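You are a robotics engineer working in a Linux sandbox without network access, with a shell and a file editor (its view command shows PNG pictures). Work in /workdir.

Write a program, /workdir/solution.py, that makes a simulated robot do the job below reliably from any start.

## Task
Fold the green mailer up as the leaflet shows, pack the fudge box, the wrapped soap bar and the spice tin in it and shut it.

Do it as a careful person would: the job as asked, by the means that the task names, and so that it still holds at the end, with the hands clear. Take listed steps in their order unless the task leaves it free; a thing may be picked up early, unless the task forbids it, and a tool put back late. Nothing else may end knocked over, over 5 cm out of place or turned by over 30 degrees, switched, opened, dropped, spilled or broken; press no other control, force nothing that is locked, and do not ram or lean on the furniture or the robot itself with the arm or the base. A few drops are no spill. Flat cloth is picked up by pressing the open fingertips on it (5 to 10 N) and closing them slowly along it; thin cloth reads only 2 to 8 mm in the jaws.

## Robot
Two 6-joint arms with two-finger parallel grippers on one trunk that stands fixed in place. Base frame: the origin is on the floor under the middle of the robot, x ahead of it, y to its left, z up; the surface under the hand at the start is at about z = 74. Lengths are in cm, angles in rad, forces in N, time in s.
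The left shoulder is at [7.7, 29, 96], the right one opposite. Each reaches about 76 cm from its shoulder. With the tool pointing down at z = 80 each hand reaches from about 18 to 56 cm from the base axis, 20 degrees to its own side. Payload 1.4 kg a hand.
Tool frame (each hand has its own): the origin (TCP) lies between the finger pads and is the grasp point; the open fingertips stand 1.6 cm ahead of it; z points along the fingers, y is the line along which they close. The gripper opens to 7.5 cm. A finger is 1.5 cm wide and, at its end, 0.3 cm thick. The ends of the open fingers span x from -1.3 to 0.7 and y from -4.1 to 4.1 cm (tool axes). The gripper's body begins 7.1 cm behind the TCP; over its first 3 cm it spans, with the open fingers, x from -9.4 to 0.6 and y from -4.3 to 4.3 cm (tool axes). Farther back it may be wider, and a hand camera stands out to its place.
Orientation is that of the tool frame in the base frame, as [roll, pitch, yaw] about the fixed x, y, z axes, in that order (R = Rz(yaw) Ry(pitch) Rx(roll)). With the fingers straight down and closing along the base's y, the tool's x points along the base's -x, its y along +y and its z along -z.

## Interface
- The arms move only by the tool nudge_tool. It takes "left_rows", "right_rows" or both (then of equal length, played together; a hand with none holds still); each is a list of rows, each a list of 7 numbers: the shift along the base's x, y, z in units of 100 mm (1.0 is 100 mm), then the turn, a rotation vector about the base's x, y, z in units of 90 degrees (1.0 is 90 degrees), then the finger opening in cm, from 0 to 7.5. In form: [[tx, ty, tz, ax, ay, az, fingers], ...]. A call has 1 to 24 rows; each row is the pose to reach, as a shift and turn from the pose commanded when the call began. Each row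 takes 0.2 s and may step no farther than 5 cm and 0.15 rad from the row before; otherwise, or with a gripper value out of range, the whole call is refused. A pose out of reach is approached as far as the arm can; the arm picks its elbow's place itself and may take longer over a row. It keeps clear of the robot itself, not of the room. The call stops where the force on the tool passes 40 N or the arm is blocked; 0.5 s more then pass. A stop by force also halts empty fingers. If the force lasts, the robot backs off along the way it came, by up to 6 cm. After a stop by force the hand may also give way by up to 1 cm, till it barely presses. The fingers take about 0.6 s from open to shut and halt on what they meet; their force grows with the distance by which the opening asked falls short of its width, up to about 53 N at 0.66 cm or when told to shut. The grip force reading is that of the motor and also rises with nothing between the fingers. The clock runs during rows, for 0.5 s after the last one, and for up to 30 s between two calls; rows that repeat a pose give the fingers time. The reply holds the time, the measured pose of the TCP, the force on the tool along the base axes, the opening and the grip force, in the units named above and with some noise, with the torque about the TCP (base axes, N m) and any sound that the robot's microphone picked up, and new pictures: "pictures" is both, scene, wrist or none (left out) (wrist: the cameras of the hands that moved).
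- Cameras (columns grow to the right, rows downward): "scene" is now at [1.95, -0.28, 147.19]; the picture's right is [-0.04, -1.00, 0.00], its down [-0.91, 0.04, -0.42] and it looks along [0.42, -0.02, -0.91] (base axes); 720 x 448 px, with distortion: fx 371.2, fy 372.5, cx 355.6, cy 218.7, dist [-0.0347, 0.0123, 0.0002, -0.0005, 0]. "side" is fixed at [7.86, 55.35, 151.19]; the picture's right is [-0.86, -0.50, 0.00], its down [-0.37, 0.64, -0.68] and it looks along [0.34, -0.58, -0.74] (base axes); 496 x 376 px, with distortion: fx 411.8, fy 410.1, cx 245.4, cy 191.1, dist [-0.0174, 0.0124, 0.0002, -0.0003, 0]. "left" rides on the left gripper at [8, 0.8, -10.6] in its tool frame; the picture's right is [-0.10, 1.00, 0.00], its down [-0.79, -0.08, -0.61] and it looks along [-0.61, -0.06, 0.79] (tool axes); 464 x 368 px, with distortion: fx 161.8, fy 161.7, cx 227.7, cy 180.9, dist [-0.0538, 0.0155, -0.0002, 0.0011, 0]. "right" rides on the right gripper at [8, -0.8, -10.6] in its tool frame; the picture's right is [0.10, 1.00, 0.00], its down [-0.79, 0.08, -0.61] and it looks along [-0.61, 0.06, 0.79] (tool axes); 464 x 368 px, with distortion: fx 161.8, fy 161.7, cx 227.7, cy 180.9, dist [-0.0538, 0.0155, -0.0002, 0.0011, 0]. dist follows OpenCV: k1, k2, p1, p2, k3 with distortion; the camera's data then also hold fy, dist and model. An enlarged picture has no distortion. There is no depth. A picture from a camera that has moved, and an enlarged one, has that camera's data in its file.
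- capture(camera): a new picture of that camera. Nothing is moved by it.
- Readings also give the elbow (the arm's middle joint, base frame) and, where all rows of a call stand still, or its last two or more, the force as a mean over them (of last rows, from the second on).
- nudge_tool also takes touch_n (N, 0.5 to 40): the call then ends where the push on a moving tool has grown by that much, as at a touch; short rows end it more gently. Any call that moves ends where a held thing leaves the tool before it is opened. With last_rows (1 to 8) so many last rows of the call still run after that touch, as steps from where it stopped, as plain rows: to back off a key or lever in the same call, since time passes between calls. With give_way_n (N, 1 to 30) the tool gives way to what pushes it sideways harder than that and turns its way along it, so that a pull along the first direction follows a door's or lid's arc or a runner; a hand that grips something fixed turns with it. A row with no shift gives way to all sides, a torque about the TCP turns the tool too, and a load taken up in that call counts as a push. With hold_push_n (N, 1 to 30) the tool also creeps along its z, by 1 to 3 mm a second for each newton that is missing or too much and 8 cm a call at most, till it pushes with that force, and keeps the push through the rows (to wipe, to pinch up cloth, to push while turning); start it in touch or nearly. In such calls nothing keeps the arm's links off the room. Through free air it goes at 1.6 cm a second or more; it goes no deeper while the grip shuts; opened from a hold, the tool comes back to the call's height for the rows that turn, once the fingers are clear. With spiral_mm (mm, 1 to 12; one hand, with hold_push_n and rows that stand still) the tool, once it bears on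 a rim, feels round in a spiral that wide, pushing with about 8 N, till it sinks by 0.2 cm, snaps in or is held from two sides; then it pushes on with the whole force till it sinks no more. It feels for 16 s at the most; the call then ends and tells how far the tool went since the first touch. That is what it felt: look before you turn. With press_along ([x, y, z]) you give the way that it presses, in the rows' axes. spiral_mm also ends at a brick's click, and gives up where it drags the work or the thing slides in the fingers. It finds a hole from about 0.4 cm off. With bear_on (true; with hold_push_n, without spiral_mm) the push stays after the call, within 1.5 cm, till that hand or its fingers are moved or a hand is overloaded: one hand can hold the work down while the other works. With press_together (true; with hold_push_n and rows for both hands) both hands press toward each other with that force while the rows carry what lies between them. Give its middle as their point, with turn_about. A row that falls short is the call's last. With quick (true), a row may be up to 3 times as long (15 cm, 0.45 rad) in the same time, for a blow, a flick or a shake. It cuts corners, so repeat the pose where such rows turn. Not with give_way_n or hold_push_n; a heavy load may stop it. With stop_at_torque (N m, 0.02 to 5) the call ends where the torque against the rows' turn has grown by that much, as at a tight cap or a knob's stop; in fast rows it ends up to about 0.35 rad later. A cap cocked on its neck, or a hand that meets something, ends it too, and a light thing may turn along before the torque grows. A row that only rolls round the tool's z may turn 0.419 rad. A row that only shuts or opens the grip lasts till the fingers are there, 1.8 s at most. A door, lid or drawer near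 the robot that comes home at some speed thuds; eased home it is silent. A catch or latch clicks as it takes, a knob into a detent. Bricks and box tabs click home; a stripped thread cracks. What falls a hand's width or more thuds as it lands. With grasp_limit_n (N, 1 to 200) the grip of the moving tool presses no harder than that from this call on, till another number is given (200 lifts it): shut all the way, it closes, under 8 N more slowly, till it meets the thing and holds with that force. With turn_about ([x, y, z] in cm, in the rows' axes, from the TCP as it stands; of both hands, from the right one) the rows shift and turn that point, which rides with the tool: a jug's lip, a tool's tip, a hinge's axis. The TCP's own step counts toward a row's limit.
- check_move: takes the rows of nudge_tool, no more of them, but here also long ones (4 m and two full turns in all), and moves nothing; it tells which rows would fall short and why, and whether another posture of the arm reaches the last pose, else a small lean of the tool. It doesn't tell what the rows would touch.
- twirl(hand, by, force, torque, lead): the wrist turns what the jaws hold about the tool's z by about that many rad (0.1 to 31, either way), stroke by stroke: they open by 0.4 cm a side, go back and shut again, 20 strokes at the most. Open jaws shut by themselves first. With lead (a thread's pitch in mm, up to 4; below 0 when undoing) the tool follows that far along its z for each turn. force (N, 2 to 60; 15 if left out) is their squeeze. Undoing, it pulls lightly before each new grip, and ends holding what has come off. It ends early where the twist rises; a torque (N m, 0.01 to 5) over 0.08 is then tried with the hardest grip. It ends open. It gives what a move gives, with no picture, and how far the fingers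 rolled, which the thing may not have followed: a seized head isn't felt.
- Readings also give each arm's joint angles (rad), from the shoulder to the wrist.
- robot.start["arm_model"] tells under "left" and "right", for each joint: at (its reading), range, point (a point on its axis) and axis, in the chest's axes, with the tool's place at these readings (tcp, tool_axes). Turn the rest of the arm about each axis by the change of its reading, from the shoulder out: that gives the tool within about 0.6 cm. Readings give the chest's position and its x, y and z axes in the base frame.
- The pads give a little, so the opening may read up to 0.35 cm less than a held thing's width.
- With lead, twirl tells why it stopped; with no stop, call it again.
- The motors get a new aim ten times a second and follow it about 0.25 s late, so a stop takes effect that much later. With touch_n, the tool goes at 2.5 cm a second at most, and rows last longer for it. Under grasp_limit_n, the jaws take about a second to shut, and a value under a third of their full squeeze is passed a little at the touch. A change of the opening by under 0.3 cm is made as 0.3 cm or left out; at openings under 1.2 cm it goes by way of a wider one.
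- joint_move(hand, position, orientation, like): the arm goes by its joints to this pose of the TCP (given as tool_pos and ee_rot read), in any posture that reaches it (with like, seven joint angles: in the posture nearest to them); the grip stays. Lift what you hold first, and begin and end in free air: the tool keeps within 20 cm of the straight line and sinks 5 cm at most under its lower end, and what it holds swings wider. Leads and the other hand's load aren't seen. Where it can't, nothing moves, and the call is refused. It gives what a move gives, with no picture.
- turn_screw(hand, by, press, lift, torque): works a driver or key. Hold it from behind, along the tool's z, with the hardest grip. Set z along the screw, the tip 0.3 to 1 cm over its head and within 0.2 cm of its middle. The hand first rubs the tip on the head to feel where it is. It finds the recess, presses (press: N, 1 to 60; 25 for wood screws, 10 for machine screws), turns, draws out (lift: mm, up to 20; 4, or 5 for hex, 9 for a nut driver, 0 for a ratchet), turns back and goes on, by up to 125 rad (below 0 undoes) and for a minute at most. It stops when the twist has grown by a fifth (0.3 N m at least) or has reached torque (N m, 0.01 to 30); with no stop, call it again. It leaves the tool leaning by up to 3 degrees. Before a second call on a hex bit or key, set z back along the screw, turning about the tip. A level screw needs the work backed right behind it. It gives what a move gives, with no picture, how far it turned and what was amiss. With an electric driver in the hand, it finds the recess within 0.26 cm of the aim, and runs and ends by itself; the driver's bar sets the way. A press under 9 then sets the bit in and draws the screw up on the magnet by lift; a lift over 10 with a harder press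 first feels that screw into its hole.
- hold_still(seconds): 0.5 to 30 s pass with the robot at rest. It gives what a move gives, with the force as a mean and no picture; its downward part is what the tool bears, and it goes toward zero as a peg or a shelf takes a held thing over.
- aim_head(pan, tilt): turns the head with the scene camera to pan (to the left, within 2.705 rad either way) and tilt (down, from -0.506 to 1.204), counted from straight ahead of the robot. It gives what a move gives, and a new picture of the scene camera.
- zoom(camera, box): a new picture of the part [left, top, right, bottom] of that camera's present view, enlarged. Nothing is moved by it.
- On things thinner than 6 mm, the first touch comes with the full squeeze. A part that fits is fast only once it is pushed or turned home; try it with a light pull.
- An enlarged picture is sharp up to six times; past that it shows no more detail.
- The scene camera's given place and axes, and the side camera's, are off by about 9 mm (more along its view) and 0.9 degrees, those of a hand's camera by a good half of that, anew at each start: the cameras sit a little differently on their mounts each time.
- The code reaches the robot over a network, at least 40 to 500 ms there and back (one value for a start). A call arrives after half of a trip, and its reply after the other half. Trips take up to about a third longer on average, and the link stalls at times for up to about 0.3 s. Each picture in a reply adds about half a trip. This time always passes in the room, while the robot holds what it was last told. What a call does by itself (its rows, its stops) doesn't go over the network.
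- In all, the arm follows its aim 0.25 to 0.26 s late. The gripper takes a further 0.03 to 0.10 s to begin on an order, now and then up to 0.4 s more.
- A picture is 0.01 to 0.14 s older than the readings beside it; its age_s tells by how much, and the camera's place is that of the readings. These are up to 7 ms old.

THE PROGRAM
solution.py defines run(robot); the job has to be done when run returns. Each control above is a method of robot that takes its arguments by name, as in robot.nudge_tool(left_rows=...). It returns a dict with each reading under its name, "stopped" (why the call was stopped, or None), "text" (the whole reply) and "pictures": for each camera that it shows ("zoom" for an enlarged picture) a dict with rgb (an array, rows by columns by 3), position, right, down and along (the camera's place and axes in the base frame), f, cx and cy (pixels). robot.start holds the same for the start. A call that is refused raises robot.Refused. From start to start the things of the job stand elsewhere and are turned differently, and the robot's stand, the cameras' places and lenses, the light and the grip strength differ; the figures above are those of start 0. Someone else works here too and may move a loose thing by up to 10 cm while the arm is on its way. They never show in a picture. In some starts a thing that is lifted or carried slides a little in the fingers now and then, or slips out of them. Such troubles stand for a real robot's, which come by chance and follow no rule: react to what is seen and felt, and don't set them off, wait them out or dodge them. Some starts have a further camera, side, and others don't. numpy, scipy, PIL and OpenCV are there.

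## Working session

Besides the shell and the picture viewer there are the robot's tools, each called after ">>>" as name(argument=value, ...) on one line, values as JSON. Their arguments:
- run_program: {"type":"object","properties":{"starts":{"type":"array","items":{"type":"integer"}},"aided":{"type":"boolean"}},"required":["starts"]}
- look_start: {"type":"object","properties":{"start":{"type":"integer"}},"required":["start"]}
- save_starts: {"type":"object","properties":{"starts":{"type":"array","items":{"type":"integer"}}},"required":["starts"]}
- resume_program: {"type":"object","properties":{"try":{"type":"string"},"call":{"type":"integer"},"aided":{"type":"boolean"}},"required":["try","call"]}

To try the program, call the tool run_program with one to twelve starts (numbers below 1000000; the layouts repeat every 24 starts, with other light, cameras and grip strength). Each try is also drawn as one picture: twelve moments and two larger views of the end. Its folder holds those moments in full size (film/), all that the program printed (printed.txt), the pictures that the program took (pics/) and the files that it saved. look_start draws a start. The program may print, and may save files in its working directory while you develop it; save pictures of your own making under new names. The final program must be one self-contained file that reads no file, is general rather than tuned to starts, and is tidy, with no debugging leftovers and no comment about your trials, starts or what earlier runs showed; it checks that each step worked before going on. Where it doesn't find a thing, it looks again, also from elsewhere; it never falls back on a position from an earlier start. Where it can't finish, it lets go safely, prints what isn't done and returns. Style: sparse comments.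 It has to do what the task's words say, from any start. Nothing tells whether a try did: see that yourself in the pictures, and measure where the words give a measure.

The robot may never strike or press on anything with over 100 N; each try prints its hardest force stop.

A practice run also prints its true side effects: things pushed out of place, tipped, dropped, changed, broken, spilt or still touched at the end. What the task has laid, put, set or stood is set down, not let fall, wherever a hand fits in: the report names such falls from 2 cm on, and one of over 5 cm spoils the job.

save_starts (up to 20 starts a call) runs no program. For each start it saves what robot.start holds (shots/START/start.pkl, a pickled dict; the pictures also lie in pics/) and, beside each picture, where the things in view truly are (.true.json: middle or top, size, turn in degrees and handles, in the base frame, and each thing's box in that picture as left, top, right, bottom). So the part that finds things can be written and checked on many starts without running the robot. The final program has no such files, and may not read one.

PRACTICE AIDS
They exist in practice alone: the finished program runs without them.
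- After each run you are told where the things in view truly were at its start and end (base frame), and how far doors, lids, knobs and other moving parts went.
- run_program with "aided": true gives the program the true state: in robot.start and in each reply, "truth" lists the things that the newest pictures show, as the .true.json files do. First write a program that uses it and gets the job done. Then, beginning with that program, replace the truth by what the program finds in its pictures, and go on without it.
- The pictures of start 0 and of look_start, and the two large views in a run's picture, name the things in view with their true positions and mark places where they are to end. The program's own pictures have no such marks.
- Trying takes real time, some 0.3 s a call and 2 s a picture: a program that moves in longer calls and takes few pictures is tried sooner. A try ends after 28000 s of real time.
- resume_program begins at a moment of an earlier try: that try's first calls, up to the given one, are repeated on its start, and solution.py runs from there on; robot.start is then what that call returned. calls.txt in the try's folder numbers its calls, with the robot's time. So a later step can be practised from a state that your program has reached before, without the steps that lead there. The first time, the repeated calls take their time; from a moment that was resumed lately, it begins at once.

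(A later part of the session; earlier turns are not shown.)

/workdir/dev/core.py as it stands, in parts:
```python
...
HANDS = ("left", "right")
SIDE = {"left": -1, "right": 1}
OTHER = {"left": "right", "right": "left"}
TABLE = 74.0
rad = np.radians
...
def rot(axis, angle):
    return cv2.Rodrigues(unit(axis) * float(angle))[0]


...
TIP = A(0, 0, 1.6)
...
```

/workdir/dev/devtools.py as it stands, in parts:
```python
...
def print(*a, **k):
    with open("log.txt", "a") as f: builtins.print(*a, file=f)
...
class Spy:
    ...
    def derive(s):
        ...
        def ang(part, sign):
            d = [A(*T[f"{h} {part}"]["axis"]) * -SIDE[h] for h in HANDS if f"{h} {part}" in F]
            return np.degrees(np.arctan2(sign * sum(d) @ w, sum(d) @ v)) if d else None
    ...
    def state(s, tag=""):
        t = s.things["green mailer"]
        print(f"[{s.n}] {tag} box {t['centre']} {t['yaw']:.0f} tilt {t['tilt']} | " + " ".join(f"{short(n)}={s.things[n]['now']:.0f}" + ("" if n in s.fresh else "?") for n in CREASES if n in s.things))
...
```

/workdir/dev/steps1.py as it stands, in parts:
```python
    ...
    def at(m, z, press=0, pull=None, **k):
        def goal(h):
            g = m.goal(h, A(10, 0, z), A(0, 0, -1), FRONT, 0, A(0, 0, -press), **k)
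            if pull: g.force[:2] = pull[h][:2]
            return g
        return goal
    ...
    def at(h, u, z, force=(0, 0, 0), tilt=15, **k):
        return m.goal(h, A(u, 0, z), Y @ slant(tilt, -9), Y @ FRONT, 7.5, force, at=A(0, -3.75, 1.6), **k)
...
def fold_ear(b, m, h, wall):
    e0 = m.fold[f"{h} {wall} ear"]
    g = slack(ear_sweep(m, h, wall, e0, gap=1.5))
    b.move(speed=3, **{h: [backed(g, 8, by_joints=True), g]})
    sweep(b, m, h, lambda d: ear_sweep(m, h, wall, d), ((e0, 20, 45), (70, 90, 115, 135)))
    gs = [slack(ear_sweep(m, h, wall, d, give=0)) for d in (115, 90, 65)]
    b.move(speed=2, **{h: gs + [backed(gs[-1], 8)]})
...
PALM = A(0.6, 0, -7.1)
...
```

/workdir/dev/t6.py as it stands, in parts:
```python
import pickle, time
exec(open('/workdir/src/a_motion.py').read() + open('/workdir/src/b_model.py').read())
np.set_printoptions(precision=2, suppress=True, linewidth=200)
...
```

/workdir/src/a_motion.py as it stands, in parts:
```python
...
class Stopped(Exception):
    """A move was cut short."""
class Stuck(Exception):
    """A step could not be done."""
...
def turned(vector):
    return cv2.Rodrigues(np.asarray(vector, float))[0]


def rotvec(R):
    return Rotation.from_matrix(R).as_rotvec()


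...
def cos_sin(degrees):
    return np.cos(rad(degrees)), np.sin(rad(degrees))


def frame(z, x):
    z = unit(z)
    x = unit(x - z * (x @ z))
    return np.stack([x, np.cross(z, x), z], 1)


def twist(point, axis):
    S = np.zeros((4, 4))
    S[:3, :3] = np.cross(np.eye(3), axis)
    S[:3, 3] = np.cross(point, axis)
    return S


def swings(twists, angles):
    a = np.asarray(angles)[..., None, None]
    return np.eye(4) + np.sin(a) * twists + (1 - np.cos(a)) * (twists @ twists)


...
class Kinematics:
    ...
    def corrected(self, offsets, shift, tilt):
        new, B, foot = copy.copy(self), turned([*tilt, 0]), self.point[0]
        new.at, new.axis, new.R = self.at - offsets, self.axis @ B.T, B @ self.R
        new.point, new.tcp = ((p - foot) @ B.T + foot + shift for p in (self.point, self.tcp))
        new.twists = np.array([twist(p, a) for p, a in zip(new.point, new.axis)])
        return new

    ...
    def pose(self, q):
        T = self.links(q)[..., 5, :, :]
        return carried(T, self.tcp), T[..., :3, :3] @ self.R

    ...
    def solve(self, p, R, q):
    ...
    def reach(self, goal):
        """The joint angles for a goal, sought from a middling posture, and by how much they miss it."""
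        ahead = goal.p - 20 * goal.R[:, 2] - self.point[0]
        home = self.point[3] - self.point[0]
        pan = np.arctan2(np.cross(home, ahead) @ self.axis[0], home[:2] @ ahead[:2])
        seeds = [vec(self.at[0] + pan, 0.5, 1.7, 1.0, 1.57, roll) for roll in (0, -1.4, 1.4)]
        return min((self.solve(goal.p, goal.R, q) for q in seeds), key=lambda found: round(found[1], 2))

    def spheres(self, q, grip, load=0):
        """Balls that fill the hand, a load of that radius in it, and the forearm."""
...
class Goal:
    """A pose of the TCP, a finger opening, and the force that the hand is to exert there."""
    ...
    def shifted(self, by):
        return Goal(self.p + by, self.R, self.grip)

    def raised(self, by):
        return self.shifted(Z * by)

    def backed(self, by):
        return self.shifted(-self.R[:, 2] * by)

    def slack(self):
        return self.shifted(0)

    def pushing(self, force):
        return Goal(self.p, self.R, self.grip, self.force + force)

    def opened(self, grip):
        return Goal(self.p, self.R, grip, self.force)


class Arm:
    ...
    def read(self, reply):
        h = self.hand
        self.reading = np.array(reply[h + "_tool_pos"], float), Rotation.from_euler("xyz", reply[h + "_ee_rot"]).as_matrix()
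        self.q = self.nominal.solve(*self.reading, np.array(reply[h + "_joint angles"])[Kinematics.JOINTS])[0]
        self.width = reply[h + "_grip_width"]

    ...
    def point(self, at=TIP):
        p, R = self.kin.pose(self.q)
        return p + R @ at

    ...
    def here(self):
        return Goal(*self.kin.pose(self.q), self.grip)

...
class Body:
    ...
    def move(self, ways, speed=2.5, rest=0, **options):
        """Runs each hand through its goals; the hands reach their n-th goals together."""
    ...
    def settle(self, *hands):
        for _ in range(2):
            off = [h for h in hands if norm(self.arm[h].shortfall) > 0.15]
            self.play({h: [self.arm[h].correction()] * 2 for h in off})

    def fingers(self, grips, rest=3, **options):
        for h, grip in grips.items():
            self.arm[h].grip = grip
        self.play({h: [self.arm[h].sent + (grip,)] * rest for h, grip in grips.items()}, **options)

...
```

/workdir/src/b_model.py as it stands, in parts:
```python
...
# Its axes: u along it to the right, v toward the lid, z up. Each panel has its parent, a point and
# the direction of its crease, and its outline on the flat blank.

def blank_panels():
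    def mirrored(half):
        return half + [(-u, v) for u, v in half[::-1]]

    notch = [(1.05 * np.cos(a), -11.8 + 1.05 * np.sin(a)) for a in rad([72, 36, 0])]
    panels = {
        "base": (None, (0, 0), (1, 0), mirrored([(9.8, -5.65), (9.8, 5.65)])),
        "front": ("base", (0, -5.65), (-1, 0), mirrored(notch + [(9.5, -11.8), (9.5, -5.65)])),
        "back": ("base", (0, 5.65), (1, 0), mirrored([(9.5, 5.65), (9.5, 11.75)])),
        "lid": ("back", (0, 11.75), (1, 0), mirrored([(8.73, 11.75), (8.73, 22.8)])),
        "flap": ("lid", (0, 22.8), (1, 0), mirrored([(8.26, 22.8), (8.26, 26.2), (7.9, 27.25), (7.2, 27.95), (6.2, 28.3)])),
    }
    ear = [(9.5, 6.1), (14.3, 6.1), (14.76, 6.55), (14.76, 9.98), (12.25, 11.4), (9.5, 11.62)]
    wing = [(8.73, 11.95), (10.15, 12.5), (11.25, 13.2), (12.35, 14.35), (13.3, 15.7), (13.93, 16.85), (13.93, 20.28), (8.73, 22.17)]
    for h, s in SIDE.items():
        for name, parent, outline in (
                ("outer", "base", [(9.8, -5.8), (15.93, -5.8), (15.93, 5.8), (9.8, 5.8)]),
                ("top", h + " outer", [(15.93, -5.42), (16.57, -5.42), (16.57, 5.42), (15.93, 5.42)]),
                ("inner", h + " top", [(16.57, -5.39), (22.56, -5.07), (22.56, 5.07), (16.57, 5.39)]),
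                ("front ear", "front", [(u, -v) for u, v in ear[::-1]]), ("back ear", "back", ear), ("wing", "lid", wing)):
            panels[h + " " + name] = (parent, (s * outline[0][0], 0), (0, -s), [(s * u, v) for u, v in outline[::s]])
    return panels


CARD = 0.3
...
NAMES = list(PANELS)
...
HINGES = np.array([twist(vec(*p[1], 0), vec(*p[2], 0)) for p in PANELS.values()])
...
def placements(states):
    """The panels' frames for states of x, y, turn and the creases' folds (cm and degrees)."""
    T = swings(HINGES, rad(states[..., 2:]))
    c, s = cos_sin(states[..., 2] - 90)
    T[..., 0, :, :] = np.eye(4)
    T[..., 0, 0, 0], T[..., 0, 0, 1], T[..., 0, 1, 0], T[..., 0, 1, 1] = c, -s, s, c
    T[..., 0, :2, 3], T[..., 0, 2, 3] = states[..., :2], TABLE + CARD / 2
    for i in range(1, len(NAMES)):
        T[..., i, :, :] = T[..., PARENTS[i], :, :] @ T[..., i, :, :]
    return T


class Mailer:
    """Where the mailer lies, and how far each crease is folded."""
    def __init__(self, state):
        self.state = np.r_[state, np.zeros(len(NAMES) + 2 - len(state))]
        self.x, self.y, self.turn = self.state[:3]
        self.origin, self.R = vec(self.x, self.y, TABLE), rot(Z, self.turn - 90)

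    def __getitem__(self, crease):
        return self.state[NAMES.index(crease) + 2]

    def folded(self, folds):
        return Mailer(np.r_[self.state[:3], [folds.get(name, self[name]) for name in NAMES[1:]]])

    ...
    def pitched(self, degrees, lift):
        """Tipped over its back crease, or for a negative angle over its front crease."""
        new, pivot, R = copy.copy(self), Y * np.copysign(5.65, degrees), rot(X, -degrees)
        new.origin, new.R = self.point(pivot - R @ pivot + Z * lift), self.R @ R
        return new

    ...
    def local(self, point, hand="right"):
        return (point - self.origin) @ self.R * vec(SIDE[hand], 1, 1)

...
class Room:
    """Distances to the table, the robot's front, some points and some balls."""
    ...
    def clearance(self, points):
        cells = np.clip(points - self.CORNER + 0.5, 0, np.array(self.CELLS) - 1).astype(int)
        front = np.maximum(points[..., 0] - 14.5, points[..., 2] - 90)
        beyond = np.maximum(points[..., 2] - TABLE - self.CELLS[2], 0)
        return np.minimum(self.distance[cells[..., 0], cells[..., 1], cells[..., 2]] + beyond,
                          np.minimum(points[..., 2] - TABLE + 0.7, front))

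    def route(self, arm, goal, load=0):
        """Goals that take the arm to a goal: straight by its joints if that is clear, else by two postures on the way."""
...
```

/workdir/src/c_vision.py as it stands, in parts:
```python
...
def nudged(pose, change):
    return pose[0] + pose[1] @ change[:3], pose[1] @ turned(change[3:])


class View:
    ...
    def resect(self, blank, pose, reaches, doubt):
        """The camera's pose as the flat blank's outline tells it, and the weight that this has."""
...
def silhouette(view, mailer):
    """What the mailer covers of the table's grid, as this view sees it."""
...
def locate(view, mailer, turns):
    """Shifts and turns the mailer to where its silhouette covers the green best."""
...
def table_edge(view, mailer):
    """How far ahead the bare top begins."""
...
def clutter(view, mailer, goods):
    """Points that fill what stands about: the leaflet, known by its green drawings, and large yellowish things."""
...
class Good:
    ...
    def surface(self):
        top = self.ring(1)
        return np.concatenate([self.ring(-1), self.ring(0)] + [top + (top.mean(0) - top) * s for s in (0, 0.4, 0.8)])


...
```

```bash
cd /workdir; python3 - <<'E'
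import re
s=open('src/b_model.py').read()
s=s.replace('''"base": (None, (0, 0), (1, 0), mirrored''','''"base": (None, (0, 5.65), (-1, 0), mirrored''')
s=s.replace('''# the direction of its crease, and its outline on the flat blank.''','''# the direction of its crease, and its outline on the flat blank. The base's own fold is how far it
# rocks back under the lid's weight.''')
s=s.replace('''    T = swings(HINGES, rad(states[..., 2:]))
    c, s = cos_sin(states[..., 2] - 90)
    T[..., 0, :, :] = np.eye(4)
    T[..., 0, 0, 0], T[..., 0, 0, 1], T[..., 0, 1, 0], T[..., 0, 1, 1] = c, -s, s, c
    T[..., 0, :2, 3], T[..., 0, 2, 3] = states[..., :2], TABLE + CARD / 2
''','''    T = swings(HINGES, rad(states[..., 3:]))
    T[..., 0, :, :] = swings(twist(TCP, Z), rad(states[..., 2] - 90)) @ T[..., 0, :, :]
    T[..., 0, :2, 3] += states[..., :2]
    T[..., 0, 2, 3] += TABLE + CARD / 2
''')
s=s.replace('np.zeros(len(NAMES) + 2 - len(state))','np.zeros(len(NAMES) + 3 - len(state))')
s=s.replace('NAMES.index(crease) + 2]','NAMES.index(crease) + 3]')
s=s.replace('for name in NAMES[1:]]])','for name in NAMES]])')
open('src/b_model.py','w').write(s)
E
ls runs/066_start7/pics | head -8; ls runs/066_start7/pics | wc -l; cat runs/066_start7/pics/$(ls runs/066_start7/pics | grep json | tail -1) | head -c 600; grep -h "heard" runs/064_start7/log.txt runs/058_start7/log.txt| head; cat runs/076_start7/printed.txt | tail -5; du -sh runs; df -h /workdir | tail -1
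```

```text
264_zoom.json
264_zoom.png
282_zoom.json
282_zoom.png
300_zoom.json
300_zoom.png
318_zoom.json
318_zoom.png
12
{"position": [2.14, -0.04, 147.35], "right": [-0.0047, -1.0, 0.0], "down": [-0.8995, 0.0042, -0.437], "along": [0.437, -0.0021, -0.8995], "f": 1616.4, "cx": 372.5, "cy": 354.5, "age_s": 0.023}  >>[198] heard: click, click
  >>[168] heard: click, click
1.1G	runs
/dev/vda        252G  2.9G   79G   4% /
```

```bash
cd /workdir; cat > src/e_poses.py <<'E'
# ---------------------------------------------------------------- where the fingers go
# Each is a goal for hand h at mailer m, written for the right hand in the mailer's axes.

FRONT, OUTWARD = -Y, X
LID_HINGE, LID_LENGTH = vec(0, 5.65, 6.25), 11.05


def lean(tilt, bearing=0):
    """The fingers' way for a hand that leans by tilt: at bearing 0 outward, at 90 toward the robot."""
    (c, s), (out, front) = cos_sin(tilt), cos_sin(bearing)
    return -vec(s * out, -s * front, c)


def slant(out, front):
    return -vec(np.tan(rad(out)), -np.tan(rad(front)), 1)


def tilted(out, front):
    R = rot(Y, out) @ rot(X, front)
    return -R[:, 2], -R[:, 1]


def finger(grip, which):
    return vec(0, which * grip / 2, 1.6)


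def panel_axes(flat, inner, fold):
    """The way along a panel and its inner normal, once it is folded from these."""
    c, s = cos_sin(fold)
    return flat * c + inner * s, inner * c - flat * s


def at_side_edge(m, h, fold, u, z, push, lift):
    along, normal = panel_axes(OUTWARD, Z, fold)
    aslant = rot(Z, 9)
    return m.goal(h, vec(u - 6.4, 0, z) + 6.4 * along, aslant @ slant(min(15, 85 - fold), -9), aslant @ FRONT, 7.5,
                  normal * lift - along * push, finger(7.5, -1))


def round_inner_wall(m, h, depth, grip, slope, front):
    along = panel_axes(OUTWARD, Z, slope)[0]
    return m.goal(h, vec(16.5, 0, CARD) + along * (6 - depth), panel_axes(-along, Y, front)[0], FRONT, grip)


def at_front_wall(m, h, fold, gain, gap=0):
    """The front finger's pad lifts the wall by its edge, and later its tip pushes on the face."""
    along, normal = panel_axes(FRONT, Z, fold)
    front, grip = ramp(fold, [60, 150], [18, 8]), ramp(fold, [50, 100], [7.5, 4])
    below = min(1.6, 6.3 * np.sin(rad(m["front"])))
    tip = along * 6.3 + below * slant(0, front) if fold < 72 else along * 4.65 - normal * 0.2
    force = normal * gain * ramp(fold - m["front"], [0, 15, 60, 80], [0, 4.2, 4.5, 5.5]) - along * ramp(fold, [30, 60], [6, 0])
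    return m.goal(h, vec(5, -5.65 - gap, 0.15) + tip, slant(ramp(fold, [20, 110], [14, 27]), front), OUTWARD, grip,
                  force, finger(grip, 1))


def under_lid(m, h, fold, gain, r, u, gap=0):
    along, normal = panel_axes(Y, Z, fold)
    tip = vec(u, 5.65, 0.15) + along * r - normal * (ramp(fold, [20, 70, 110], [2.6, 1.2, 0.6]) + gap)
    way = lean(ramp(fold, [20, 70, 120, 160], [58, 55, 40, 25]), ramp(fold, [20, 60, 110, 150], [5, -10, -10, 0]))
    return m.goal(h, np.maximum(tip, (-99, -99, 1.5)), way, FRONT, 0, normal * gain * 27 / r)


def on_back_wall(m, h, fold, r, press):
    return m.goal(h, vec(3, 5.65, 0.5) + panel_axes(Y, Z, fold)[0] * r, slant(15, -3), FRONT, 0, -press * Z)


def at_ear(m, h, wall, fold, gain, gap=0):
    back = wall == "back"
    give = ramp(fold, [0, 20, 60, 100, 140, 175], [0, 3, 3, 0, -6, -14]) * (gain > 0)
    up, inner = panel_axes(Y if back else FRONT, Z, m[wall] + give)
    along, normal = panel_axes(OUTWARD, inner, fold)
    tip = (vec(9.5, 5.65 if back else -5.65, 0.15) + up * (ramp(fold, [90, 150], [2.2, 1.5]) + 0.4 * back)
           + along * ramp(fold, [0, 40, 100, 150], [3.4, 2.8, 2.8, 3.5]) - normal * (0.6 + gap))
    if back:
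        tilt, bearing, roll = (ramp(fold, [20, 45, 60, 80, 100, 140, 160], row) for row in (
            [55, 50, 45, 45, 45, 45, 45], [-15, 25, 48, 65, 72, 80, 82], [8, 10, 5, 15, 35, 55, 60]))
        z = lean(tilt, bearing)
        x = rot(-z, roll) @ frame(z, rot(Z, -bearing) @ FRONT)[:, 0]
    else:
        z = slant(ramp(fold, [-30, 0, 90], [5, 10, 25]), ramp(fold, [0, 90, 170], [10, 12, 5]))
        x = rot(Z, np.clip(fold, 30, 90)) @ -OUTWARD
    return m.goal(h, tip, z, x, 0, normal * gain * ramp(fold, [60, 130, 175], [1.3, 2, 3]))


def round_ear(m, h, wall, fold, grip, press=0, u=9.7):
    back = wall == "back"
    up, inner = panel_axes(Y if back else FRONT, Z, fold)
    tilt = 40 - 0.7 * (92 - fold) if back else 18 + 0.7 * (92 - fold)
    return m.goal(h, vec(u, 5.65 if back else -5.65, 0.15) + up * 2.6 + inner * 3.7, *tilted(0, tilt), grip, -press * Z, TCP)


def lifting_side(m, h, fold, slope, r, grip, lift=0):
    along, normal = panel_axes(OUTWARD, Z, fold)
    tip = vec(9.8, 0, 0.15) + along * 6.77 + panel_axes(OUTWARD, Z, slope)[0] * r
    return m.goal(h, tip, *tilted(90 - slope, 25), grip, normal * lift)


def rolling_side(m, h, u, z, out, grip, push=0, press=0):
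    """The outer finger stands the outer wall up while the inner one rolls the inner wall over."""
    return m.goal(h, vec(u, ramp(out, [28, 55], [3.1, 1.5]), z), *tilted(out, ramp(out, [0, 28, 55], [49, 42, 30])), grip,
                  vec(-push, 0, -press), finger(grip, -1))


def astride_side(m, h, z, grip, press=0, out=0):
    return m.goal(h, vec(9.55, 3.1 - 1.15 * max(z - 2.5, 0), z), *tilted(out, 49), grip, -press * Z)


def round_wing(m, h, fold, grip, r=4.0):
    up, inner = panel_axes(Z, FRONT, lid_tilt(m))
    along = panel_axes(OUTWARD, inner, fold)[0]
    return m.goal(h, LID_HINGE + OUTWARD * 8.73 + up * 7.2 + along * r, panel_axes(-up, -along, 55)[0], along, grip, at=TCP)


def round_lid(m, h, fold, u, ahead, grip, r=6.8, force=(0, 0, 0)):
    """From the side, with the front fingertip that far ahead of the lid."""
    up, inner = panel_axes(Z, FRONT, fold)
    return m.goal(h, LID_HINGE + OUTWARD * u + up * r + inner * ahead, panel_axes(-up, -OUTWARD, 58)[0], up, grip,
                  force, finger(grip, -1))


def lid_tilt(m):
    return m["back"] + m["lid"] - 90


def on_outside(lid, r, flap=0, s=0):
    """A point on the outside of the lid, or of its flap."""
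    along, inner = panel_axes(Z, FRONT, lid + flap)
    return LID_HINGE + OUTWARD * 3 + panel_axes(Z, FRONT, lid)[0] * r + along * s - inner * 0.15


def from_top(tilt, out):
    return panel_axes(-panel_axes(Z, FRONT, tilt)[0], -OUTWARD, out)[0], OUTWARD


def at_flap(m, h, fold, grip, s=2.6, press=0, lid=0, tilt=None):
    """Round the flap, or, with a tilt of its own, with the rear finger on it."""
    return m.goal(h, on_outside(lid, LID_LENGTH, fold - lid, s), *from_top(tilt or fold, 10), grip, -press * Z,
                  finger(grip, -1) if tilt else TIP)


def over_corner(m, h, lid, flap, s, r, gap, press=0, least_tilt=0):
    """The front finger on the flap and the rear one on the lid."""
    front, inner = on_outside(lid, LID_LENGTH, flap, s), panel_axes(Z, FRONT, lid)[1]
    span = on_outside(lid, r) - front
    tilt = max(least_tilt, np.degrees(np.arctan2(span[2], span[1])))
    grip = min(7.5, span @ inner / (panel_axes(Y, Z, tilt)[0] @ inner) + gap)
    return m.goal(h, front, *from_top(tilt, 16), grip, -press * Z, finger(grip, 1))


def on_lid(m, h, lid, r, press=0, tilt=0, grip=7.5):
    return m.goal(h, on_outside(lid, r), *from_top(tilt, 10), grip, -press * Z, finger(grip, -1))


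def parked(h):
    return Goal(vec(27, -40 * SIDE[h], 98), frame(-Z, -X), 0)


def round_good(kind, foot, axes, grip):
    """The hand leans along the first of the good's axes and closes along the second."""
    tilt, off = (30, 0.6) if kind == "tin" else (24, 1.3)
    return Goal(foot + axes @ vec(off, 0, 2.1), axes @ frame(panel_axes(-Z, -X, tilt)[0], X), grip)


SIGHTS = [((12, 0, 10), lean(0), FRONT), ((22, 0, 7), lean(15), FRONT), ((14, -4, 12), tilted(45, 25)[0], FRONT),
          ((11, 3, 7), tilted(0, 49)[0], FRONT), ((12, -8, 14), slant(10, -10), FRONT), ((20, -8, 16), lean(10), FRONT - X),
          ((11, 6, 10), lean(55, -10), FRONT), ((10, 3, 13), lean(58), Z), ((13, 2, 13), lean(55), OUTWARD),
          ((13, -3, 15), slant(16, 20), OUTWARD), ((15, -2, 9), tilted(0, 20)[0], OUTWARD), ((15, -4, 7), slant(18, 4), OUTWARD)]


E
cat > src/d_eyes.py <<'E'
# ---------------------------------------------------------------- the cameras

def camera_pose(picture):
    axes = np.stack([picture["right"], picture["down"], picture["along"]], 1)
    return np.array(picture["position"], float), Rotation.from_matrix(axes).as_matrix()


def change_between(pose, other):
    return np.r_[(other[0] - pose[0]) @ pose[1], rotvec(pose[1].T @ other[1])]


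class Eyes:
    """The cameras. The flat blank serves as a gauge for how they and the arms truly sit."""
    HEAD_DOUBT, HAND_DOUBT = np.repeat([1, 0.016], 3), np.repeat([1, 0.1], 3)

    def __init__(self, body):
        self.body, self.robot, self.fix = body, body.robot, np.zeros(6)
        self.told = {h: change_between(body.arm[h].reading, camera_pose(self.robot.start["pictures"][h])) for h in HANDS}
        self.mount = dict(self.told)

    def balls(self):
        centres, radii = map(np.concatenate, zip(*(arm.kin.spheres(arm.q, arm.width) for arm in self.body.arm.values())))
        return centres, radii * 1.15 + 0.4

    def survey(self, pan=0.0, tilt=1.12):
        picture = self.robot.aim_head(pan=pan, tilt=tilt)["pictures"]["scene"]
        self.head = camera_pose(picture)
        self.wide = View(picture, nudged(self.head, self.fix), self.balls())
        return self.wide

    def close_up(self, points, margin=3):
        pixels = self.wide.pixels(np.concatenate([points + margin * (X + Y), points - margin * (X + Y)]))
        box = np.r_[np.clip(pixels.min(0), 0, self.wide.size - 60), np.clip(pixels.max(0), 60, self.wide.size)]
        picture = self.robot.zoom(camera="scene", box=[int(v) for v in box])["pictures"]["zoom"]
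        return View(picture, nudged(camera_pose(picture), self.fix), self.balls())

    def wrist(self, h):
        picture, arm = self.robot.capture(camera=h)["pictures"][h], self.body.arm[h]
        p, R = camera_pose(picture)
        tool = R @ turned(self.told[h][3:]).T
        arm.q = arm.nominal.solve(p - tool @ self.told[h][:3], tool, arm.q)[0]
        return View(picture, nudged(arm.kin.pose(arm.q), self.mount[h]), self.balls())

    def gauge_head(self, blank):
        view = self.close_up(blank.surface(), 4)
        found = view.resect(blank, view.pose, (25, 15, 8, 4, 3, 3), self.HEAD_DOUBT * 2)
        if found is None:
            raise Stuck("the mailer doesn't look like a flat blank")
        (p, R), turn = found[0], -np.degrees(rotvec(found[0][1] @ self.head[1].T)[2])
        self.fix = change_between(self.head, (blank.origin + rot(Z, turn) @ (p - blank.origin), rot(Z, turn) @ R))
        return blank.at(blank.x, blank.y, blank.turn + turn)

    def sight(self, h, blank):
        view = self.wrist(h)
        found = view.resect(blank, view.pose, (25, 25, 15, 15, 8, 4, 3, 3), self.HAND_DOUBT)
        return [(self.body.arm[h].q, *found)] if found else []

    def gauge_arm(self, h, sights):
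        """The joints' offsets, the shift and tilt of the arm's foot, and the camera's seat that explain the sights."""
        doubt, usual = np.repeat([0.04, 2, 0.007, 0.5, 0.008], [6, 3, 2, 3, 3]), np.eye(17)[10] * -0.017

        def model(c):
            seat = change_between((TCP, np.eye(3)), nudged(nudged((TCP, np.eye(3)), self.told[h]), c[11:]))
            return self.body.arm[h].nominal.corrected(c[:6], c[6:9], c[9:11]), seat

        def misses(c):
            kin, seat = model(c)
            seen = [weight @ change_between(pose, nudged(kin.pose(q), seat)) for q, pose, weight in sights]
            return np.concatenate(seen + [(c - usual) / doubt])

        return model(least_squares(misses, usual, loss="soft_l1", f_scale=2, x_scale=doubt).x)

    def gauge_arms(self, blank, sights):
        """Fits both arms, then shifts everything so that the readings are right on the whole."""
        errors = []
        for h, arm in self.body.arm.items():
            arm.kin, self.mount[h] = self.gauge_arm(h, sights[h])
            errors += [arm.kin.pose(q)[0] - arm.nominal.pose(q)[0] for q, _, _ in sights[h]]
        shift = -np.mean(errors, 0) * (X + Y)
        for arm in self.body.arm.values():
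            arm.kin = arm.kin.corrected(0, shift, (0, 0))
        self.fix[:3] += shift @ self.head[1]
        return blank.at(blank.x + shift[0], blank.y + shift[1], blank.turn)

    def mailer(self, expected, changed):
        return follow(self.close_up(expected.surface(), 5), expected, changed)

    def goods(self, kind, count, allowed, floor=0.0):
        """Goods among the allowed places of the table's grid, each measured anew in an enlarged picture."""
        rough = find_goods(self.wide, kind, count, allowed, floor)
        near = [allowed & (norm(GRID - good.centre[:2], axis=-1) < 1.5) for good in rough]
        return [new for good, where in zip(rough, near)
                for new in find_goods(self.close_up(good.centre[None], 10), kind, 1, where, floor)]


E
cat > src/f_job.py <<'E'
# ---------------------------------------------------------------- the job

# Room that the mailer and the fingers need on the table, as half widths and spans of v.
LID_FLAT = [(14.8, -11.8, 22.5), (8.5, 20, 28.3)]
ROOM_FLAT, ROOM_CREASED = LID_FLAT + [(22.9, -5.4, 5.4), (25.3, -2, 4)], LID_FLAT + [(20, -5.4, 5.4)]
ROOM_WALLED, ROOM_BOX = [(23, -6, 6), (15.5, -8, 10)], [(15, -12, 10)]


def inner_roll(m, h):
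    return m[h + " top"] + m[h + " inner"]


class Hands:
    """Moves that all steps share."""

    def __init__(self, robot):
        self.body = Body(robot)
        self.eyes = Eyes(self.body)
        self.m, self.edge, self.clutter, self.goods, self.holding = None, None, np.zeros((0, 3)), [], {}

    def things(self):
        return np.concatenate([self.clutter] + [good.surface() for good in self.goods])

    def room(self, h):
        other = self.body.arm[OTHER[h]]
        return Room(np.r_[self.things(), self.m.surface()], other.kin.spheres(other.q, other.width))

    def awkwardness(self, h, goals):
        """For each goal, how far it is out of reach and how near it brings the arm to things."""
        kin, room, costs = self.body.arm[h].kin, self.room(h), []
        for goal in goals:
            q, miss = kin.reach(goal)
            centres, radii = kin.spheres(q, goal.grip)
            costs.append(30 * miss + (np.maximum(2.5 + radii - room.clearance(centres), 0) ** 2).sum() + abs(q[5]))
        return costs

    def go(self, goals, load=0, **options):
        ways = {h: self.room(h).route(self.body.arm[h], goal, load) for h, goal in goals.items()}
        self.body.move(ways, 3.5, **options)

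    def one(self, h, goals, speed, rest=0, **options):
        self.body.move({h: goals}, speed, rest, **options)

    def both(self, pose, ways, speed, rest=0):
        """Both hands through the poses with these arguments."""
        self.body.move({h: [pose(h, *args) for args in ways] for h in HANDS}, speed, rest)

    def approach(self, goals, distance):
        self.go({h: goal.backed(distance) for h, goal in goals.items()})
        self.body.move({h: [goal] for h, goal in goals.items()}, 2.5)

    def park(self, *hands):
        away = [h for h in hands if norm(self.body.arm[h].here.p - parked(h).p) > 4]
        if away:
            self.go({h: parked(h) for h in away})

    def hold(self, h, tip, z, x, press):
        """Holds the mailer down with shut fingers, and sees where it lies then."""
        goal = self.m.goal(h, vec(*tip, CARD), z, x, 0)
        self.approach({h: goal.backed(2)}, 8)
        self.holding[h] = goal.pushing(-press * Z)
        self.one(h, [goal, self.holding[h]], 1, 1)
        self.look({"base": 0})

    def release(self):
        for h in list(self.holding):
            goal = self.holding.pop(h)
            self.one(h, [goal.slack(), goal.backed(10)], 2)

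    def let_go(self):
        """After a stop: opens the fingers a little and draws the hands back the way they point."""
        self.holding = {}
        for h, arm in self.body.arm.items():
            arm.contact = TIP
            if norm(arm.here.p - parked(h).p) > 4:
                grip = min(7.5, arm.width + 1.5)
                for goal in (arm.here.opened(grip), arm.here.opened(grip).backed(8), arm.here.opened(grip).raised(9)):
                    try:
                        self.one(h, [goal], 1.5, 2, grasp_limit_n=200)
                    except Stopped:
                        continue
                    if norm(goal.p - arm.here.p) < 3 and arm.point()[2] > TABLE + 7:
                        break

    def look(self, expected=None):
        expected = expected or {}
        self.m = self.eyes.mailer(self.m.folded(expected), expected)

    def sweep(self, h, pose, start, legs, speed=1.2):
        """Folds a panel leg by leg, pushing harder where the hand lags, while the other hand holds against it."""
        gain, hold = 1, self.holding[OTHER[h]]
        for leg in ([start], *legs):
            folds = [fold for fold in leg if fold >= start]
            if folds:
                goals = [pose(fold, gain) for fold in folds]
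                self.body.move({h: goals, OTHER[h]: [hold.pushing(-0.6 * goal.force * (X + Y)) for goal in goals]}, speed)
                push = pose(folds[-1], 1).force - pose(folds[-1], 0).force
                if norm(push) > 1:
                    gain = np.clip(self.body.arm[h].exerted @ push / (push @ push), 0.8, 1.8)
        self.one(OTHER[h], [hold], 1)

    def place_costs(self, places, needs, nearest, farthest):
        x, y, turn = places.T[..., None]
        things = np.unique(np.round(self.things()[:, :2]), axis=0)
        (c, s), dx, dy = cos_sin(turn), things[:, 0] - x, things[:, 1] - y
        u, v = np.abs(dx * s - dy * c), dx * c + dy * s
        gap = np.min([np.maximum(u - half, np.maximum(low - v, v - high)).min(1, initial=9) for half, low, high in needs], 0)
        x, y, turn = places.T
        return 4 * np.maximum(1.5 - gap, 0) + np.maximum(np.maximum(nearest - x, x - farthest), 0) + 0.3 * np.abs(y) + 0.2 * np.abs(turn)

    def best_place(self, needs, nearest, farthest, turns=(0,)):
        xs = np.arange(nearest - 3, farthest + 3.1, 1)
        places = np.stack(np.meshgrid(xs, np.arange(-5, 5.1), turns), -1).reshape(-1, 3)
        costs = self.place_costs(places, needs, nearest, farthest)
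        best = np.argmin(costs + 0.02 * np.abs(places[:, 0] - np.clip(self.m.x, nearest + 0.6, farthest - 0.6)))
        return self.m.at(*places[best]), costs[best]

    def bring(self, needs, nearest, farthest, turns=(0,)):
        """Slides the mailer to where it lies square, between these distances and clear of other things."""
        for _ in range(3):
            to, cost = self.best_place(needs, nearest, farthest, turns)
            if self.place_costs(self.m.state[None, :3], needs, nearest, farthest)[0] < cost + 1.2:
                return
            self.slide_box(to) if self.m["left outer"] > 75 else self.slide_blank(to)
            self.m = to
            self.park(*HANDS)
            self.look()
            if needs is ROOM_FLAT:
                self.find_goods()

    def slide_blank(self, to):
        m = self.m
        v, span = (-2.3, 7.5) if m["front"] > 45 else (np.clip(38 - m.x, -2, 9 if m["back"] < 5 else 1), 8.5)
        spots = {h: vec(0, v, CARD) + rot(Z, -(m.turn + to.turn) / 2) @ X * span * SIDE[h] for h in HANDS}

        def on(h, place, z=0, force=TCP):
            R = to.goal(h, TCP, slant(10, 10), FRONT).R
            return Goal(place.point(spots[h] + z * Z) - R @ TIP, R, 0, force)

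        self.approach({h: on(h, m).backed(2) for h in HANDS}, 7)
        self.both(on, [(m,), (m, 0, -5 * Z)], 1.5, 1)
        change = to.state[:3] - m.state[:3]
        count = int(max(norm(change[:2]), abs(change[2]) / 5) / 2.5) + 2
        for share in [*(np.arange(count) + 1) / count, 1]:
            place = m.at(*m.state[:3] + change * vec(min(1, 1.5 * share), min(1, 1.5 * share), share))
            pull = {h: np.clip(arm.exerted, -6, 6) * (X + Y) for h, arm in self.body.arm.items()}
            self.body.move({h: [on(h, place, 0, pull[h] - 5 * Z)] for h in HANDS}, 1.5)
        self.body.move({h: [on(h, to), on(h, to).backed(9)] for h in HANDS}, 2)

    def slide_box(self, to):
        m = self.m
        self.go({h: astride_side(m, h, 8.5, 3.5) for h in HANDS})
        self.both(lambda h, *args: astride_side(m, h, *args), [(2.5, 3.5), (2.5, 0.6)], 1.5, 2)
        self.both(lambda h, *args: astride_side(to, h, *args), [(2.5, 0.6)], 1, 1)
        self.body.settle(*HANDS)
        self.both(lambda h, *args: astride_side(to, h, *args), [(2.5, 3.5), (2.5, 3.5), (8.5, 3.5)], 1.5)

    def find_goods(self):
        view = self.eyes.survey()
        free = (GRID[..., 0] > self.edge + 1) & (GRID[..., 0] < 66) & (np.abs(GRID[..., 1]) < 54)
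        free &= cv2.dilate(silhouette(view, self.m), np.ones((5, 5))) == 0
        self.goods = [good for kind, count in self.unpacked.items() for good in self.eyes.goods(kind, count, free)]


class Job(Hands):
    def __init__(self, robot):
        super().__init__(robot)
        self.unpacked, self.packed = {"block": 2, "tin": 1}, []

    def achieve(self, what, done, step, *args, expected=None, tries=4):
        """Repeats a step, and looks after each try, till it is seen to be done."""
        for _ in range(tries):
            if done(self.m):
                return
            try:
                step(*args)
                self.park(*(h for h in HANDS if h not in self.holding))
                self.release()
            except Stopped as why:
                print(f"{step.__name__} was stopped: {why}")
                self.let_go()
            self.park(*HANDS)
            self.look(expected)
        if not done(self.m):
            raise Stuck(what)

    def run(self):
        self.size_up()
        self.fold_tray()
        for kind, u in (("block", 5.4), ("block", -5.4), ("tin", 0)):
            count = len(self.packed)
            self.achieve("not all goods are packed", lambda m: len(self.packed) > count, self.pack, kind, u, tries=6)
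        self.shut_lid()

    def size_up(self):
        self.body.move({h: [parked(h)] for h in HANDS}, 3.5)
        for pan, tilt in ((0, 1.12), (0, 0.95), (0.3, 1.1), (-0.3, 1.1)):
            view = self.eyes.survey(pan, tilt)
            score, blank = locate(view, Mailer([40, 0, 0]), range(-180, 180, 6))
            if score > 0.5:
                break
        else:
            raise Stuck("the mailer wasn't found")
        blank = self.eyes.gauge_head(locate(view, blank, range(-4, 5))[1])
        place, sights = blank.at(np.clip(blank.x + 3, 35, 41), np.clip(blank.y, -4, 4)), {h: [] for h in HANDS}
        for sight in SIGHTS:
            self.both(lambda h: place.goal(h, *sight, 0), [()], 4, 1)
            for h in HANDS:
                sights[h] += self.eyes.sight(h, blank)
        self.m = self.eyes.gauge_arms(blank, sights)
        self.park(*HANDS)
        view = self.eyes.survey()
        self.edge = min(table_edge(view, self.m), self.m.x - 13)
        self.find_goods()
        self.clutter = clutter(view, self.m, self.goods)
        self.look()

    # ------------------------------------------------------------ the tray

    def fold_tray(self):
        self.achieve("the inner walls aren't raised", lambda m: min(inner_roll(m, h) for h in HANDS) > 22,
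                     self.raise_inner_walls, expected={f"{h} {part}": 20 for h in HANDS for part in ("top", "inner")})
        self.achieve("the long creases aren't started", lambda m: min(m["front"], m["back"]) > 9,
                     self.start_creases, expected={"front": 15, "back": 14, "base": 14})
        self.achieve("the front wall isn't up", lambda m: m["front"] > 74, self.fold_front, expected={"front": 82})
        self.achieve("the back wall isn't raised", lambda m: m["back"] > 36, self.raise_back, expected={"back": 50, "base": 0})
        self.achieve("the back wall isn't up", lambda m: m["back"] > 74, self.fold_back, expected={"back": 82})
        for h in ("right", "left"):
            ears = [f"{h} {wall} ear" for wall in ("back", "front")]
            self.achieve(f"the {h} ears aren't in", lambda m: min(m[ear] for ear in ears) > 66,
                         self.fold_ears, h, expected=dict.fromkeys(ears, 82))
        for h in ("left", "right"):
            self.achieve(f"the {h} wing is in the way", lambda m: m[h + " wing"] < 6, self.push_wing_back, h, expected={h + " wing": -4})
            self.achieve(f"the {h} outer wall isn't up", lambda m: m[h + " outer"] > 28, self.lift_side, h, expected={h + " outer": 43})
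        for h in ("right", "left"):
            parts = [f"{h} {part}" for part in ("outer", "top", "inner", "front ear", "back ear")] + ["front", "back"]
            self.achieve(f"the {h} wing is in the way", lambda m: m[h + " wing"] < 6, self.push_wing_back, h, expected={h + " wing": -4})
            self.achieve(f"the {h} inner wall isn't rolled in", lambda m: m[h + " outer"] > 78 and inner_roll(m, h) > 160,
                         self.roll_side, h, expected=dict.fromkeys(parts, 89))

    def raise_inner_walls(self):
        """Squeezes the blank between its ends and leads the ends upward, so that the inner walls fold."""
        self.bring(ROOM_FLAT, max(30, self.edge + 8), 44, (-10, -5, 0, 5, 10))
        m = self.m
        start = {h: inner_roll(m, h) if inner_roll(m, h) > 9 else 0 for h in HANDS}
        u, z = dict.fromkeys(HANDS, 22.5), {h: -0.7 if start[h] else 0 for h in HANDS}

        def edge(h, fold, gap, push, lift):
            return at_side_edge(m, h, max(fold, start[h]), u[h] + gap, z[h], push, lift * (fold >= start[h]))

        def tips(axis):
            return {h: m.local(arm.point(finger(7.5, -SIDE[h])), h)[axis] for h, arm in self.body.arm.items() if not start[h]}

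        self.go({h: edge(h, 0, 1.6, 0, 0).raised(4) for h in HANDS})
        self.both(edge, [(0, 1.6, 0, 0), (0, 1.6, 0, -6)], 1, 1)
        z.update(tips(2))
        if max(z.values()) > 1:
            raise Stopped("a finger came down on something")
        self.both(edge, [(0, 1.6, 0, -1), (0, 0, 2, -1.5), (0, 0, 6, -2), (0, 0, 11, -4)], 1)
        u.update(tips(0))
        self.both(edge, [(fold, 0, push, min(1.2, fold / 10)) for fold, push in
                         ((8, 11), (18, 11), (30, 10), (42, 9), (55, 8), (70, 7), (85, 6))] + [(85, 0, 0, 0)], 1.5)
        self.both(lambda h, tip, tilt: m.goal(h, tip, lean(tilt), FRONT, 7.5, at=finger(7.5, -1)),
                  [((17.5, 0, 8), 5), ((23, 0, 8), 20)], 1.5)

    def start_creases(self):
        """Holds the blank by its inner walls and bends its front wall and then its back wall against the table."""
        m, edge = self.m, self.edge
        end = self.best_place(ROOM_CREASED, max(32.5, edge + 15), max(34, edge + 16.5))[0]

        def held(h, x, pitch, lift, slope, front, grip=0, depth=4.2):
            return round_inner_wall(end.at(x, end.y).pitched(pitch, lift), h, depth, grip, slope, front)

        self.go({h: round_inner_wall(m, h, -2, 7.5, 50, -12) for h in HANDS})
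        self.both(lambda h, *args: round_inner_wall(m, h, *args), [(4.2, 7.5, 58, -12)], 2)
        self.both(lambda h, *args: round_inner_wall(m, h, *args), [(4.2, grip, 58, -12) for grip in (7.5, 4, 0)], 0.7, 2)
        if min(arm.width for arm in self.body.arm.values()) < 0.08:
            raise Stopped("an inner wall isn't in the fingers")
        first, nose, tail = max(31, edge + 13), max(37.5, edge + 16), max(30, edge + 8)
        self.both(held, [(ramp(pitch, [0, 58], [first, nose]), -pitch, ramp(pitch, [0, 25, 58], [0.3, -1.3, -1]), 50, -12)
                         for pitch in (0, 12, 25, 42, 58)] + [((nose + tail) / 2, -30, 1, 50, -12), (tail, 0, 0, 55, -12)], 1.5)
        self.body.fingers(dict.fromkeys(HANDS, 1.5), 2)
        self.both(held, [(tail, 0, 0, 55, 12, 1.5)], 1.5)
        self.body.fingers(dict.fromkeys(HANDS, 0), 2)
        self.both(held, [(tail - pitch / 25, pitch, ramp(pitch, [0, 25], [0, -0.8]), 65, 12) for pitch in (0, 15, 33, 52)]
                  + [(tail, 25, 1, 60, 12), (end.x, 0, 0.3, 42, 12)], 1.5)
        self.m = end
        self.body.fingers(dict.fromkeys(HANDS, 2.5), 2)
        self.both(held, [(end.x, 0, 0, 42, 12, 3.5, 2), (end.x, 0, 0, 45, 12, 4, -4)], 2)

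    def fold_front(self):
        self.bring(ROOM_CREASED, max(32.5, self.edge + 14.5), max(35, self.edge + 17))
        self.hold("left", (4, 1.2), slant(18, 0), FRONT, 28)
        m, h = self.m, "right"

        def pressing(fold, force):
            return at_front_wall(m, h, fold, 0).pushing(m.R @ vec(0, 0.1, -1) * force)

        near = at_front_wall(m, h, m["front"], 0, 1.8).slack()
        self.go({h: near.raised(7)})
        self.one(h, [near], 2.5)
        self.sweep(h, lambda *args: at_front_wall(m, h, *args), m["front"], ((27, 38), (50, 62), (72, 85), (100, 115), (130, 142)), 1)
        self.one(h, [pressing(142, 10)], 2.5)
        self.release()
        self.one(h, [pressing(150, 20), pressing(158, 27)], 1, 5)
        clear = at_front_wall(m, h, 80, 0, 1.5)
        self.one(h, [pressing(145, 8)] + [at_front_wall(m, h, fold, 0) for fold in (120, 100, 80)] + [clear, clear.raised(8)], 2)
        self.m = m.folded({"front": 82})

    def freer_hand(self):
        return min(HANDS, key=lambda h: self.awkwardness(h, [under_lid(self.m, h, 20, 0, 13, 16.5)])[0] + SIDE[h])

    def raise_back(self):
        self.bring(ROOM_CREASED, max(31.5, self.edge + 4.5), max(33.5, self.edge + 6.5))
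        h = self.freer_hand()
        self.hold(OTHER[h], (5.5, -2.5), slant(5, 3), OUTWARD, 22)
        m, start = self.m, self.m["back"]

        def under(fold, gain=0):
            return under_lid(m, h, fold, gain, 13, ramp(fold, [20, 60], [9, 6.5]))

        beside, clear = under_lid(m, h, start, 0, 13, 16.5, 0.3), under_lid(m, h, 48, 0, 13, 18)
        self.go({h: beside.raised(5)})
        self.one(h, [beside, under(start)], 1.8)
        self.sweep(h, under, start, ((35, 50), (65, 80), (92, 102)))
        self.one(h, [under(85), under(65), under(48), clear, clear.raised(5)], 2.5)
        self.m = m.folded({"back": 50})

    def fold_back(self):
        self.bring(ROOM_WALLED, max(31.5, self.edge + 4.5), max(34.5, self.edge + 6.5))
        h = self.freer_hand()
        self.hold(OTHER[h], (15.6, -1), slant(32, 0), FRONT, 22)
        m, start = self.m, self.m["back"] + 5

        def under(fold, gain=0):
            return under_lid(m, h, fold, gain, ramp(fold, [60, 80, 110, 135], [11, 13, 13, 9.5]), ramp(fold, [20, 70, 120], [10.5, 7, 3]))

        self.go({h: under_lid(m, h, start, 0, 11, 17, 1)})
        self.sweep(h, under, start, ((75, 90), (105, 120, 135)))
        self.one(h, [on_back_wall(m, h, *args) for args in ((138, 7, 2), (139, 4.6, 3))], 1, 1)
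        self.one(h, [on_back_wall(m, h, *args) for args in ((145, 5, 18), (150, 5, 24))], 1, 6)
        self.one(h, [on_back_wall(m, h, 140, 4.8, 4), on_back_wall(m, h, 132, 8, 0), under(115), under(95), under(80),
                     under_lid(m, h, 80, 0, 11, 17)], 2)
        self.m = m.folded({"back": 82})

    def hold_inside(self, h):
        if not self.latched:
            self.bring(ROOM_WALLED, max(37.5, self.edge + 11), max(40.5, self.edge + 13))
        self.hold(h, (6.5, 0.3), *tilted(0, 31), 20)

    def fold_ears(self, h):
        self.hold_inside(OTHER[h])
        for wall in ("back", "front"):
            m, ear = self.m, f"{h} {wall} ear"
            if m[ear] < 70:
                self.approach({h: at_ear(m, h, wall, m[ear], 0, 1.5)}, 8)
                self.sweep(h, lambda *args: at_ear(m, h, wall, *args), m[ear], ((20, 45, 70), (90, 115, 135), (150, 160)))
                back = [at_ear(m, h, wall, fold, 0) for fold in (150, 125, 100, 78)]
                self.one(h, back + [back[-1].backed(8)], 2)
                self.m = m.folded({ear: 82})
                self.park(h)
                self.look({ear: 82})

    def push_wing_back(self, h):
        self.hold_inside(OTHER[h])
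        m = self.m
        way = [m.goal(h, (12.8, v, 12.5), slant(25, 55), FRONT, 0, push * Y) for v, push in ((1, 0), (4.5, 0), (9, 3))]
        self.approach({h: way[0]}, 3)
        self.one(h, way[1:] + way[:1], 1.5)

    def lift_side(self, h):
        self.hold_inside(OTHER[h])
        m, start = self.m, max(self.m[h + " outer"], 0)
        slope = max(48, start + inner_roll(m, h) + 4)

        def side(fold, least, *args):
            return lifting_side(m, h, max(fold, start), max(least, slope - 48 + min(least, 48)), *args)

        self.go({h: side(0, 44, 9, 5)})
        self.one(h, [side(0, 46, 5, 4.5), side(0, 48, 2.8, 1.5), side(0, 48, 2.8, 0)], 1.5, 3)
        self.one(h, [side(*args, 2.8, 0, 2) for args in ((10, 50), (30, 60), (50, 70), (70, 82), (92, 92))], 1.5)
        self.one(h, [side(70, 82, 2.8, 0), side(50, 75, 2.8, 0), side(50, 75, 2.8, 4), side(50, 75, 8, 4.5)], 2)
        self.m = m.folded({h + " outer": 43})

    @property
    def latched(self):
        return [h for h in HANDS if self.m[h + " outer"] > 78]

    def roll_side(self, h):
        other, first = OTHER[h], not self.latched
        if first:
            self.hold_inside(other)
        else:
            self.go({other: astride_side(self.m, other, 8.5, 3.5)})
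            self.one(other, [astride_side(self.m, other, *args) for args in ((2.5, 3.5), (2, 1.2), (1.8, 0, 6, -3))], 1.5, 3)
            self.look()
        m = self.m
        self.go({h: rolling_side(m, h, 23, 7, 45, 4.5)})
        self.one(h, [rolling_side(m, h, 20.5, 4, 55, 4.5)], 2.5)
        self.one(h, [rolling_side(m, h, *args) for args in (
            (13.6, 4, 55, 4.5, 1.5), (12, 4.6, 42, 4.5, 1.5, 1), (10.6, 4.6, 28, 4.5, 1.5, 2), (10.5, 4.6, 25, 4.5, 0.5, 2))], 1)
        self.m = m.folded({h + " outer": 85, h + " top": 60, h + " inner": 60})
        if first:
            self.release()
            self.stand_wall(other, "front")
            self.free_wall(other, "front")
            self.stand_wall(other, "back")
        for args in ((10.3, 3.8, 10, 4.5, 1, 4), (10.1, 3, 3, 3.8, 0, 4), (10.1, 2.4, 0, 2.5, 0, 3), (10.1, 2.4, 0, 1.3, 0, 2)):
            self.one(h, [rolling_side(m, h, *args)], 1, 1)
        self.m = m.folded({h + " outer": 90, h + " top": 90, h + " inner": 90})
        if first:
            self.free_wall(other, "back")
            self.park(other)
        self.seat(h)
        leaving = [h] if first else HANDS
        self.body.fingers(dict.fromkeys(leaving, 3))
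        self.body.move({hand: [astride_side(m, hand, z, 3) for z in (2.5, 8.5)] for hand in leaving}, 1.5)

    def stand_wall(self, h, wall):
        """Stands a long wall upright by its ear, so that the other ears lie low enough for the inner wall to pass."""
        m, fold = self.m, np.clip(self.m[wall], 55, 88)
        self.approach({h: round_ear(m, h, wall, fold, 4, u=9.9).backed(2)}, 6)
        self.one(h, [round_ear(m, h, wall, fold, 4, u=9.9)], 1.5)
        self.one(h, [round_ear(m, h, wall, fold, grip) for grip in (2, 0)], 1, 4, grasp_limit_n=15)
        self.one(h, [round_ear(m, h, wall, (fold + 92) / 2, 0, 6), round_ear(m, h, wall, 92, 0, 11 if wall == "front" else 16)], 1, 2)

    def free_wall(self, h, wall):
        loose = round_ear(self.m, h, wall, 90, 3)
        self.one(h, [loose.opened(0), loose], 1, 2, grasp_limit_n=200)
        self.one(h, [loose.backed(8)], 2)

    def seat(self, h):
        """Presses the ridge down with the palm and works the jaws till the tabs click into their slots."""
        arm = self.body.arm[h]
        arm.contact = PALM
        for z, grip, press in [(2.2, 0.6, 0)] + [(2, 1.2, 2), (1.6, 1.2, 12), (1.6, 1.2, 22), (1.6, 0, 24), (1.6, 1.3, 20), (1.8, 0, 3)] * 3:
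            arm.grip = grip
            self.one(h, [astride_side(self.m, h, z, grip, press)], 1, 4)
            if "click" in self.body.heard:
                break
        self.one(h, [astride_side(self.m, h, 1.8, 1.2)], 1)
        arm.contact = TIP

    # ------------------------------------------------------------ the goods

    def pack(self, kind, u):
        self.bring(ROOM_BOX, max(38, self.edge + 11), max(42, self.edge + 13))
        self.find_goods()
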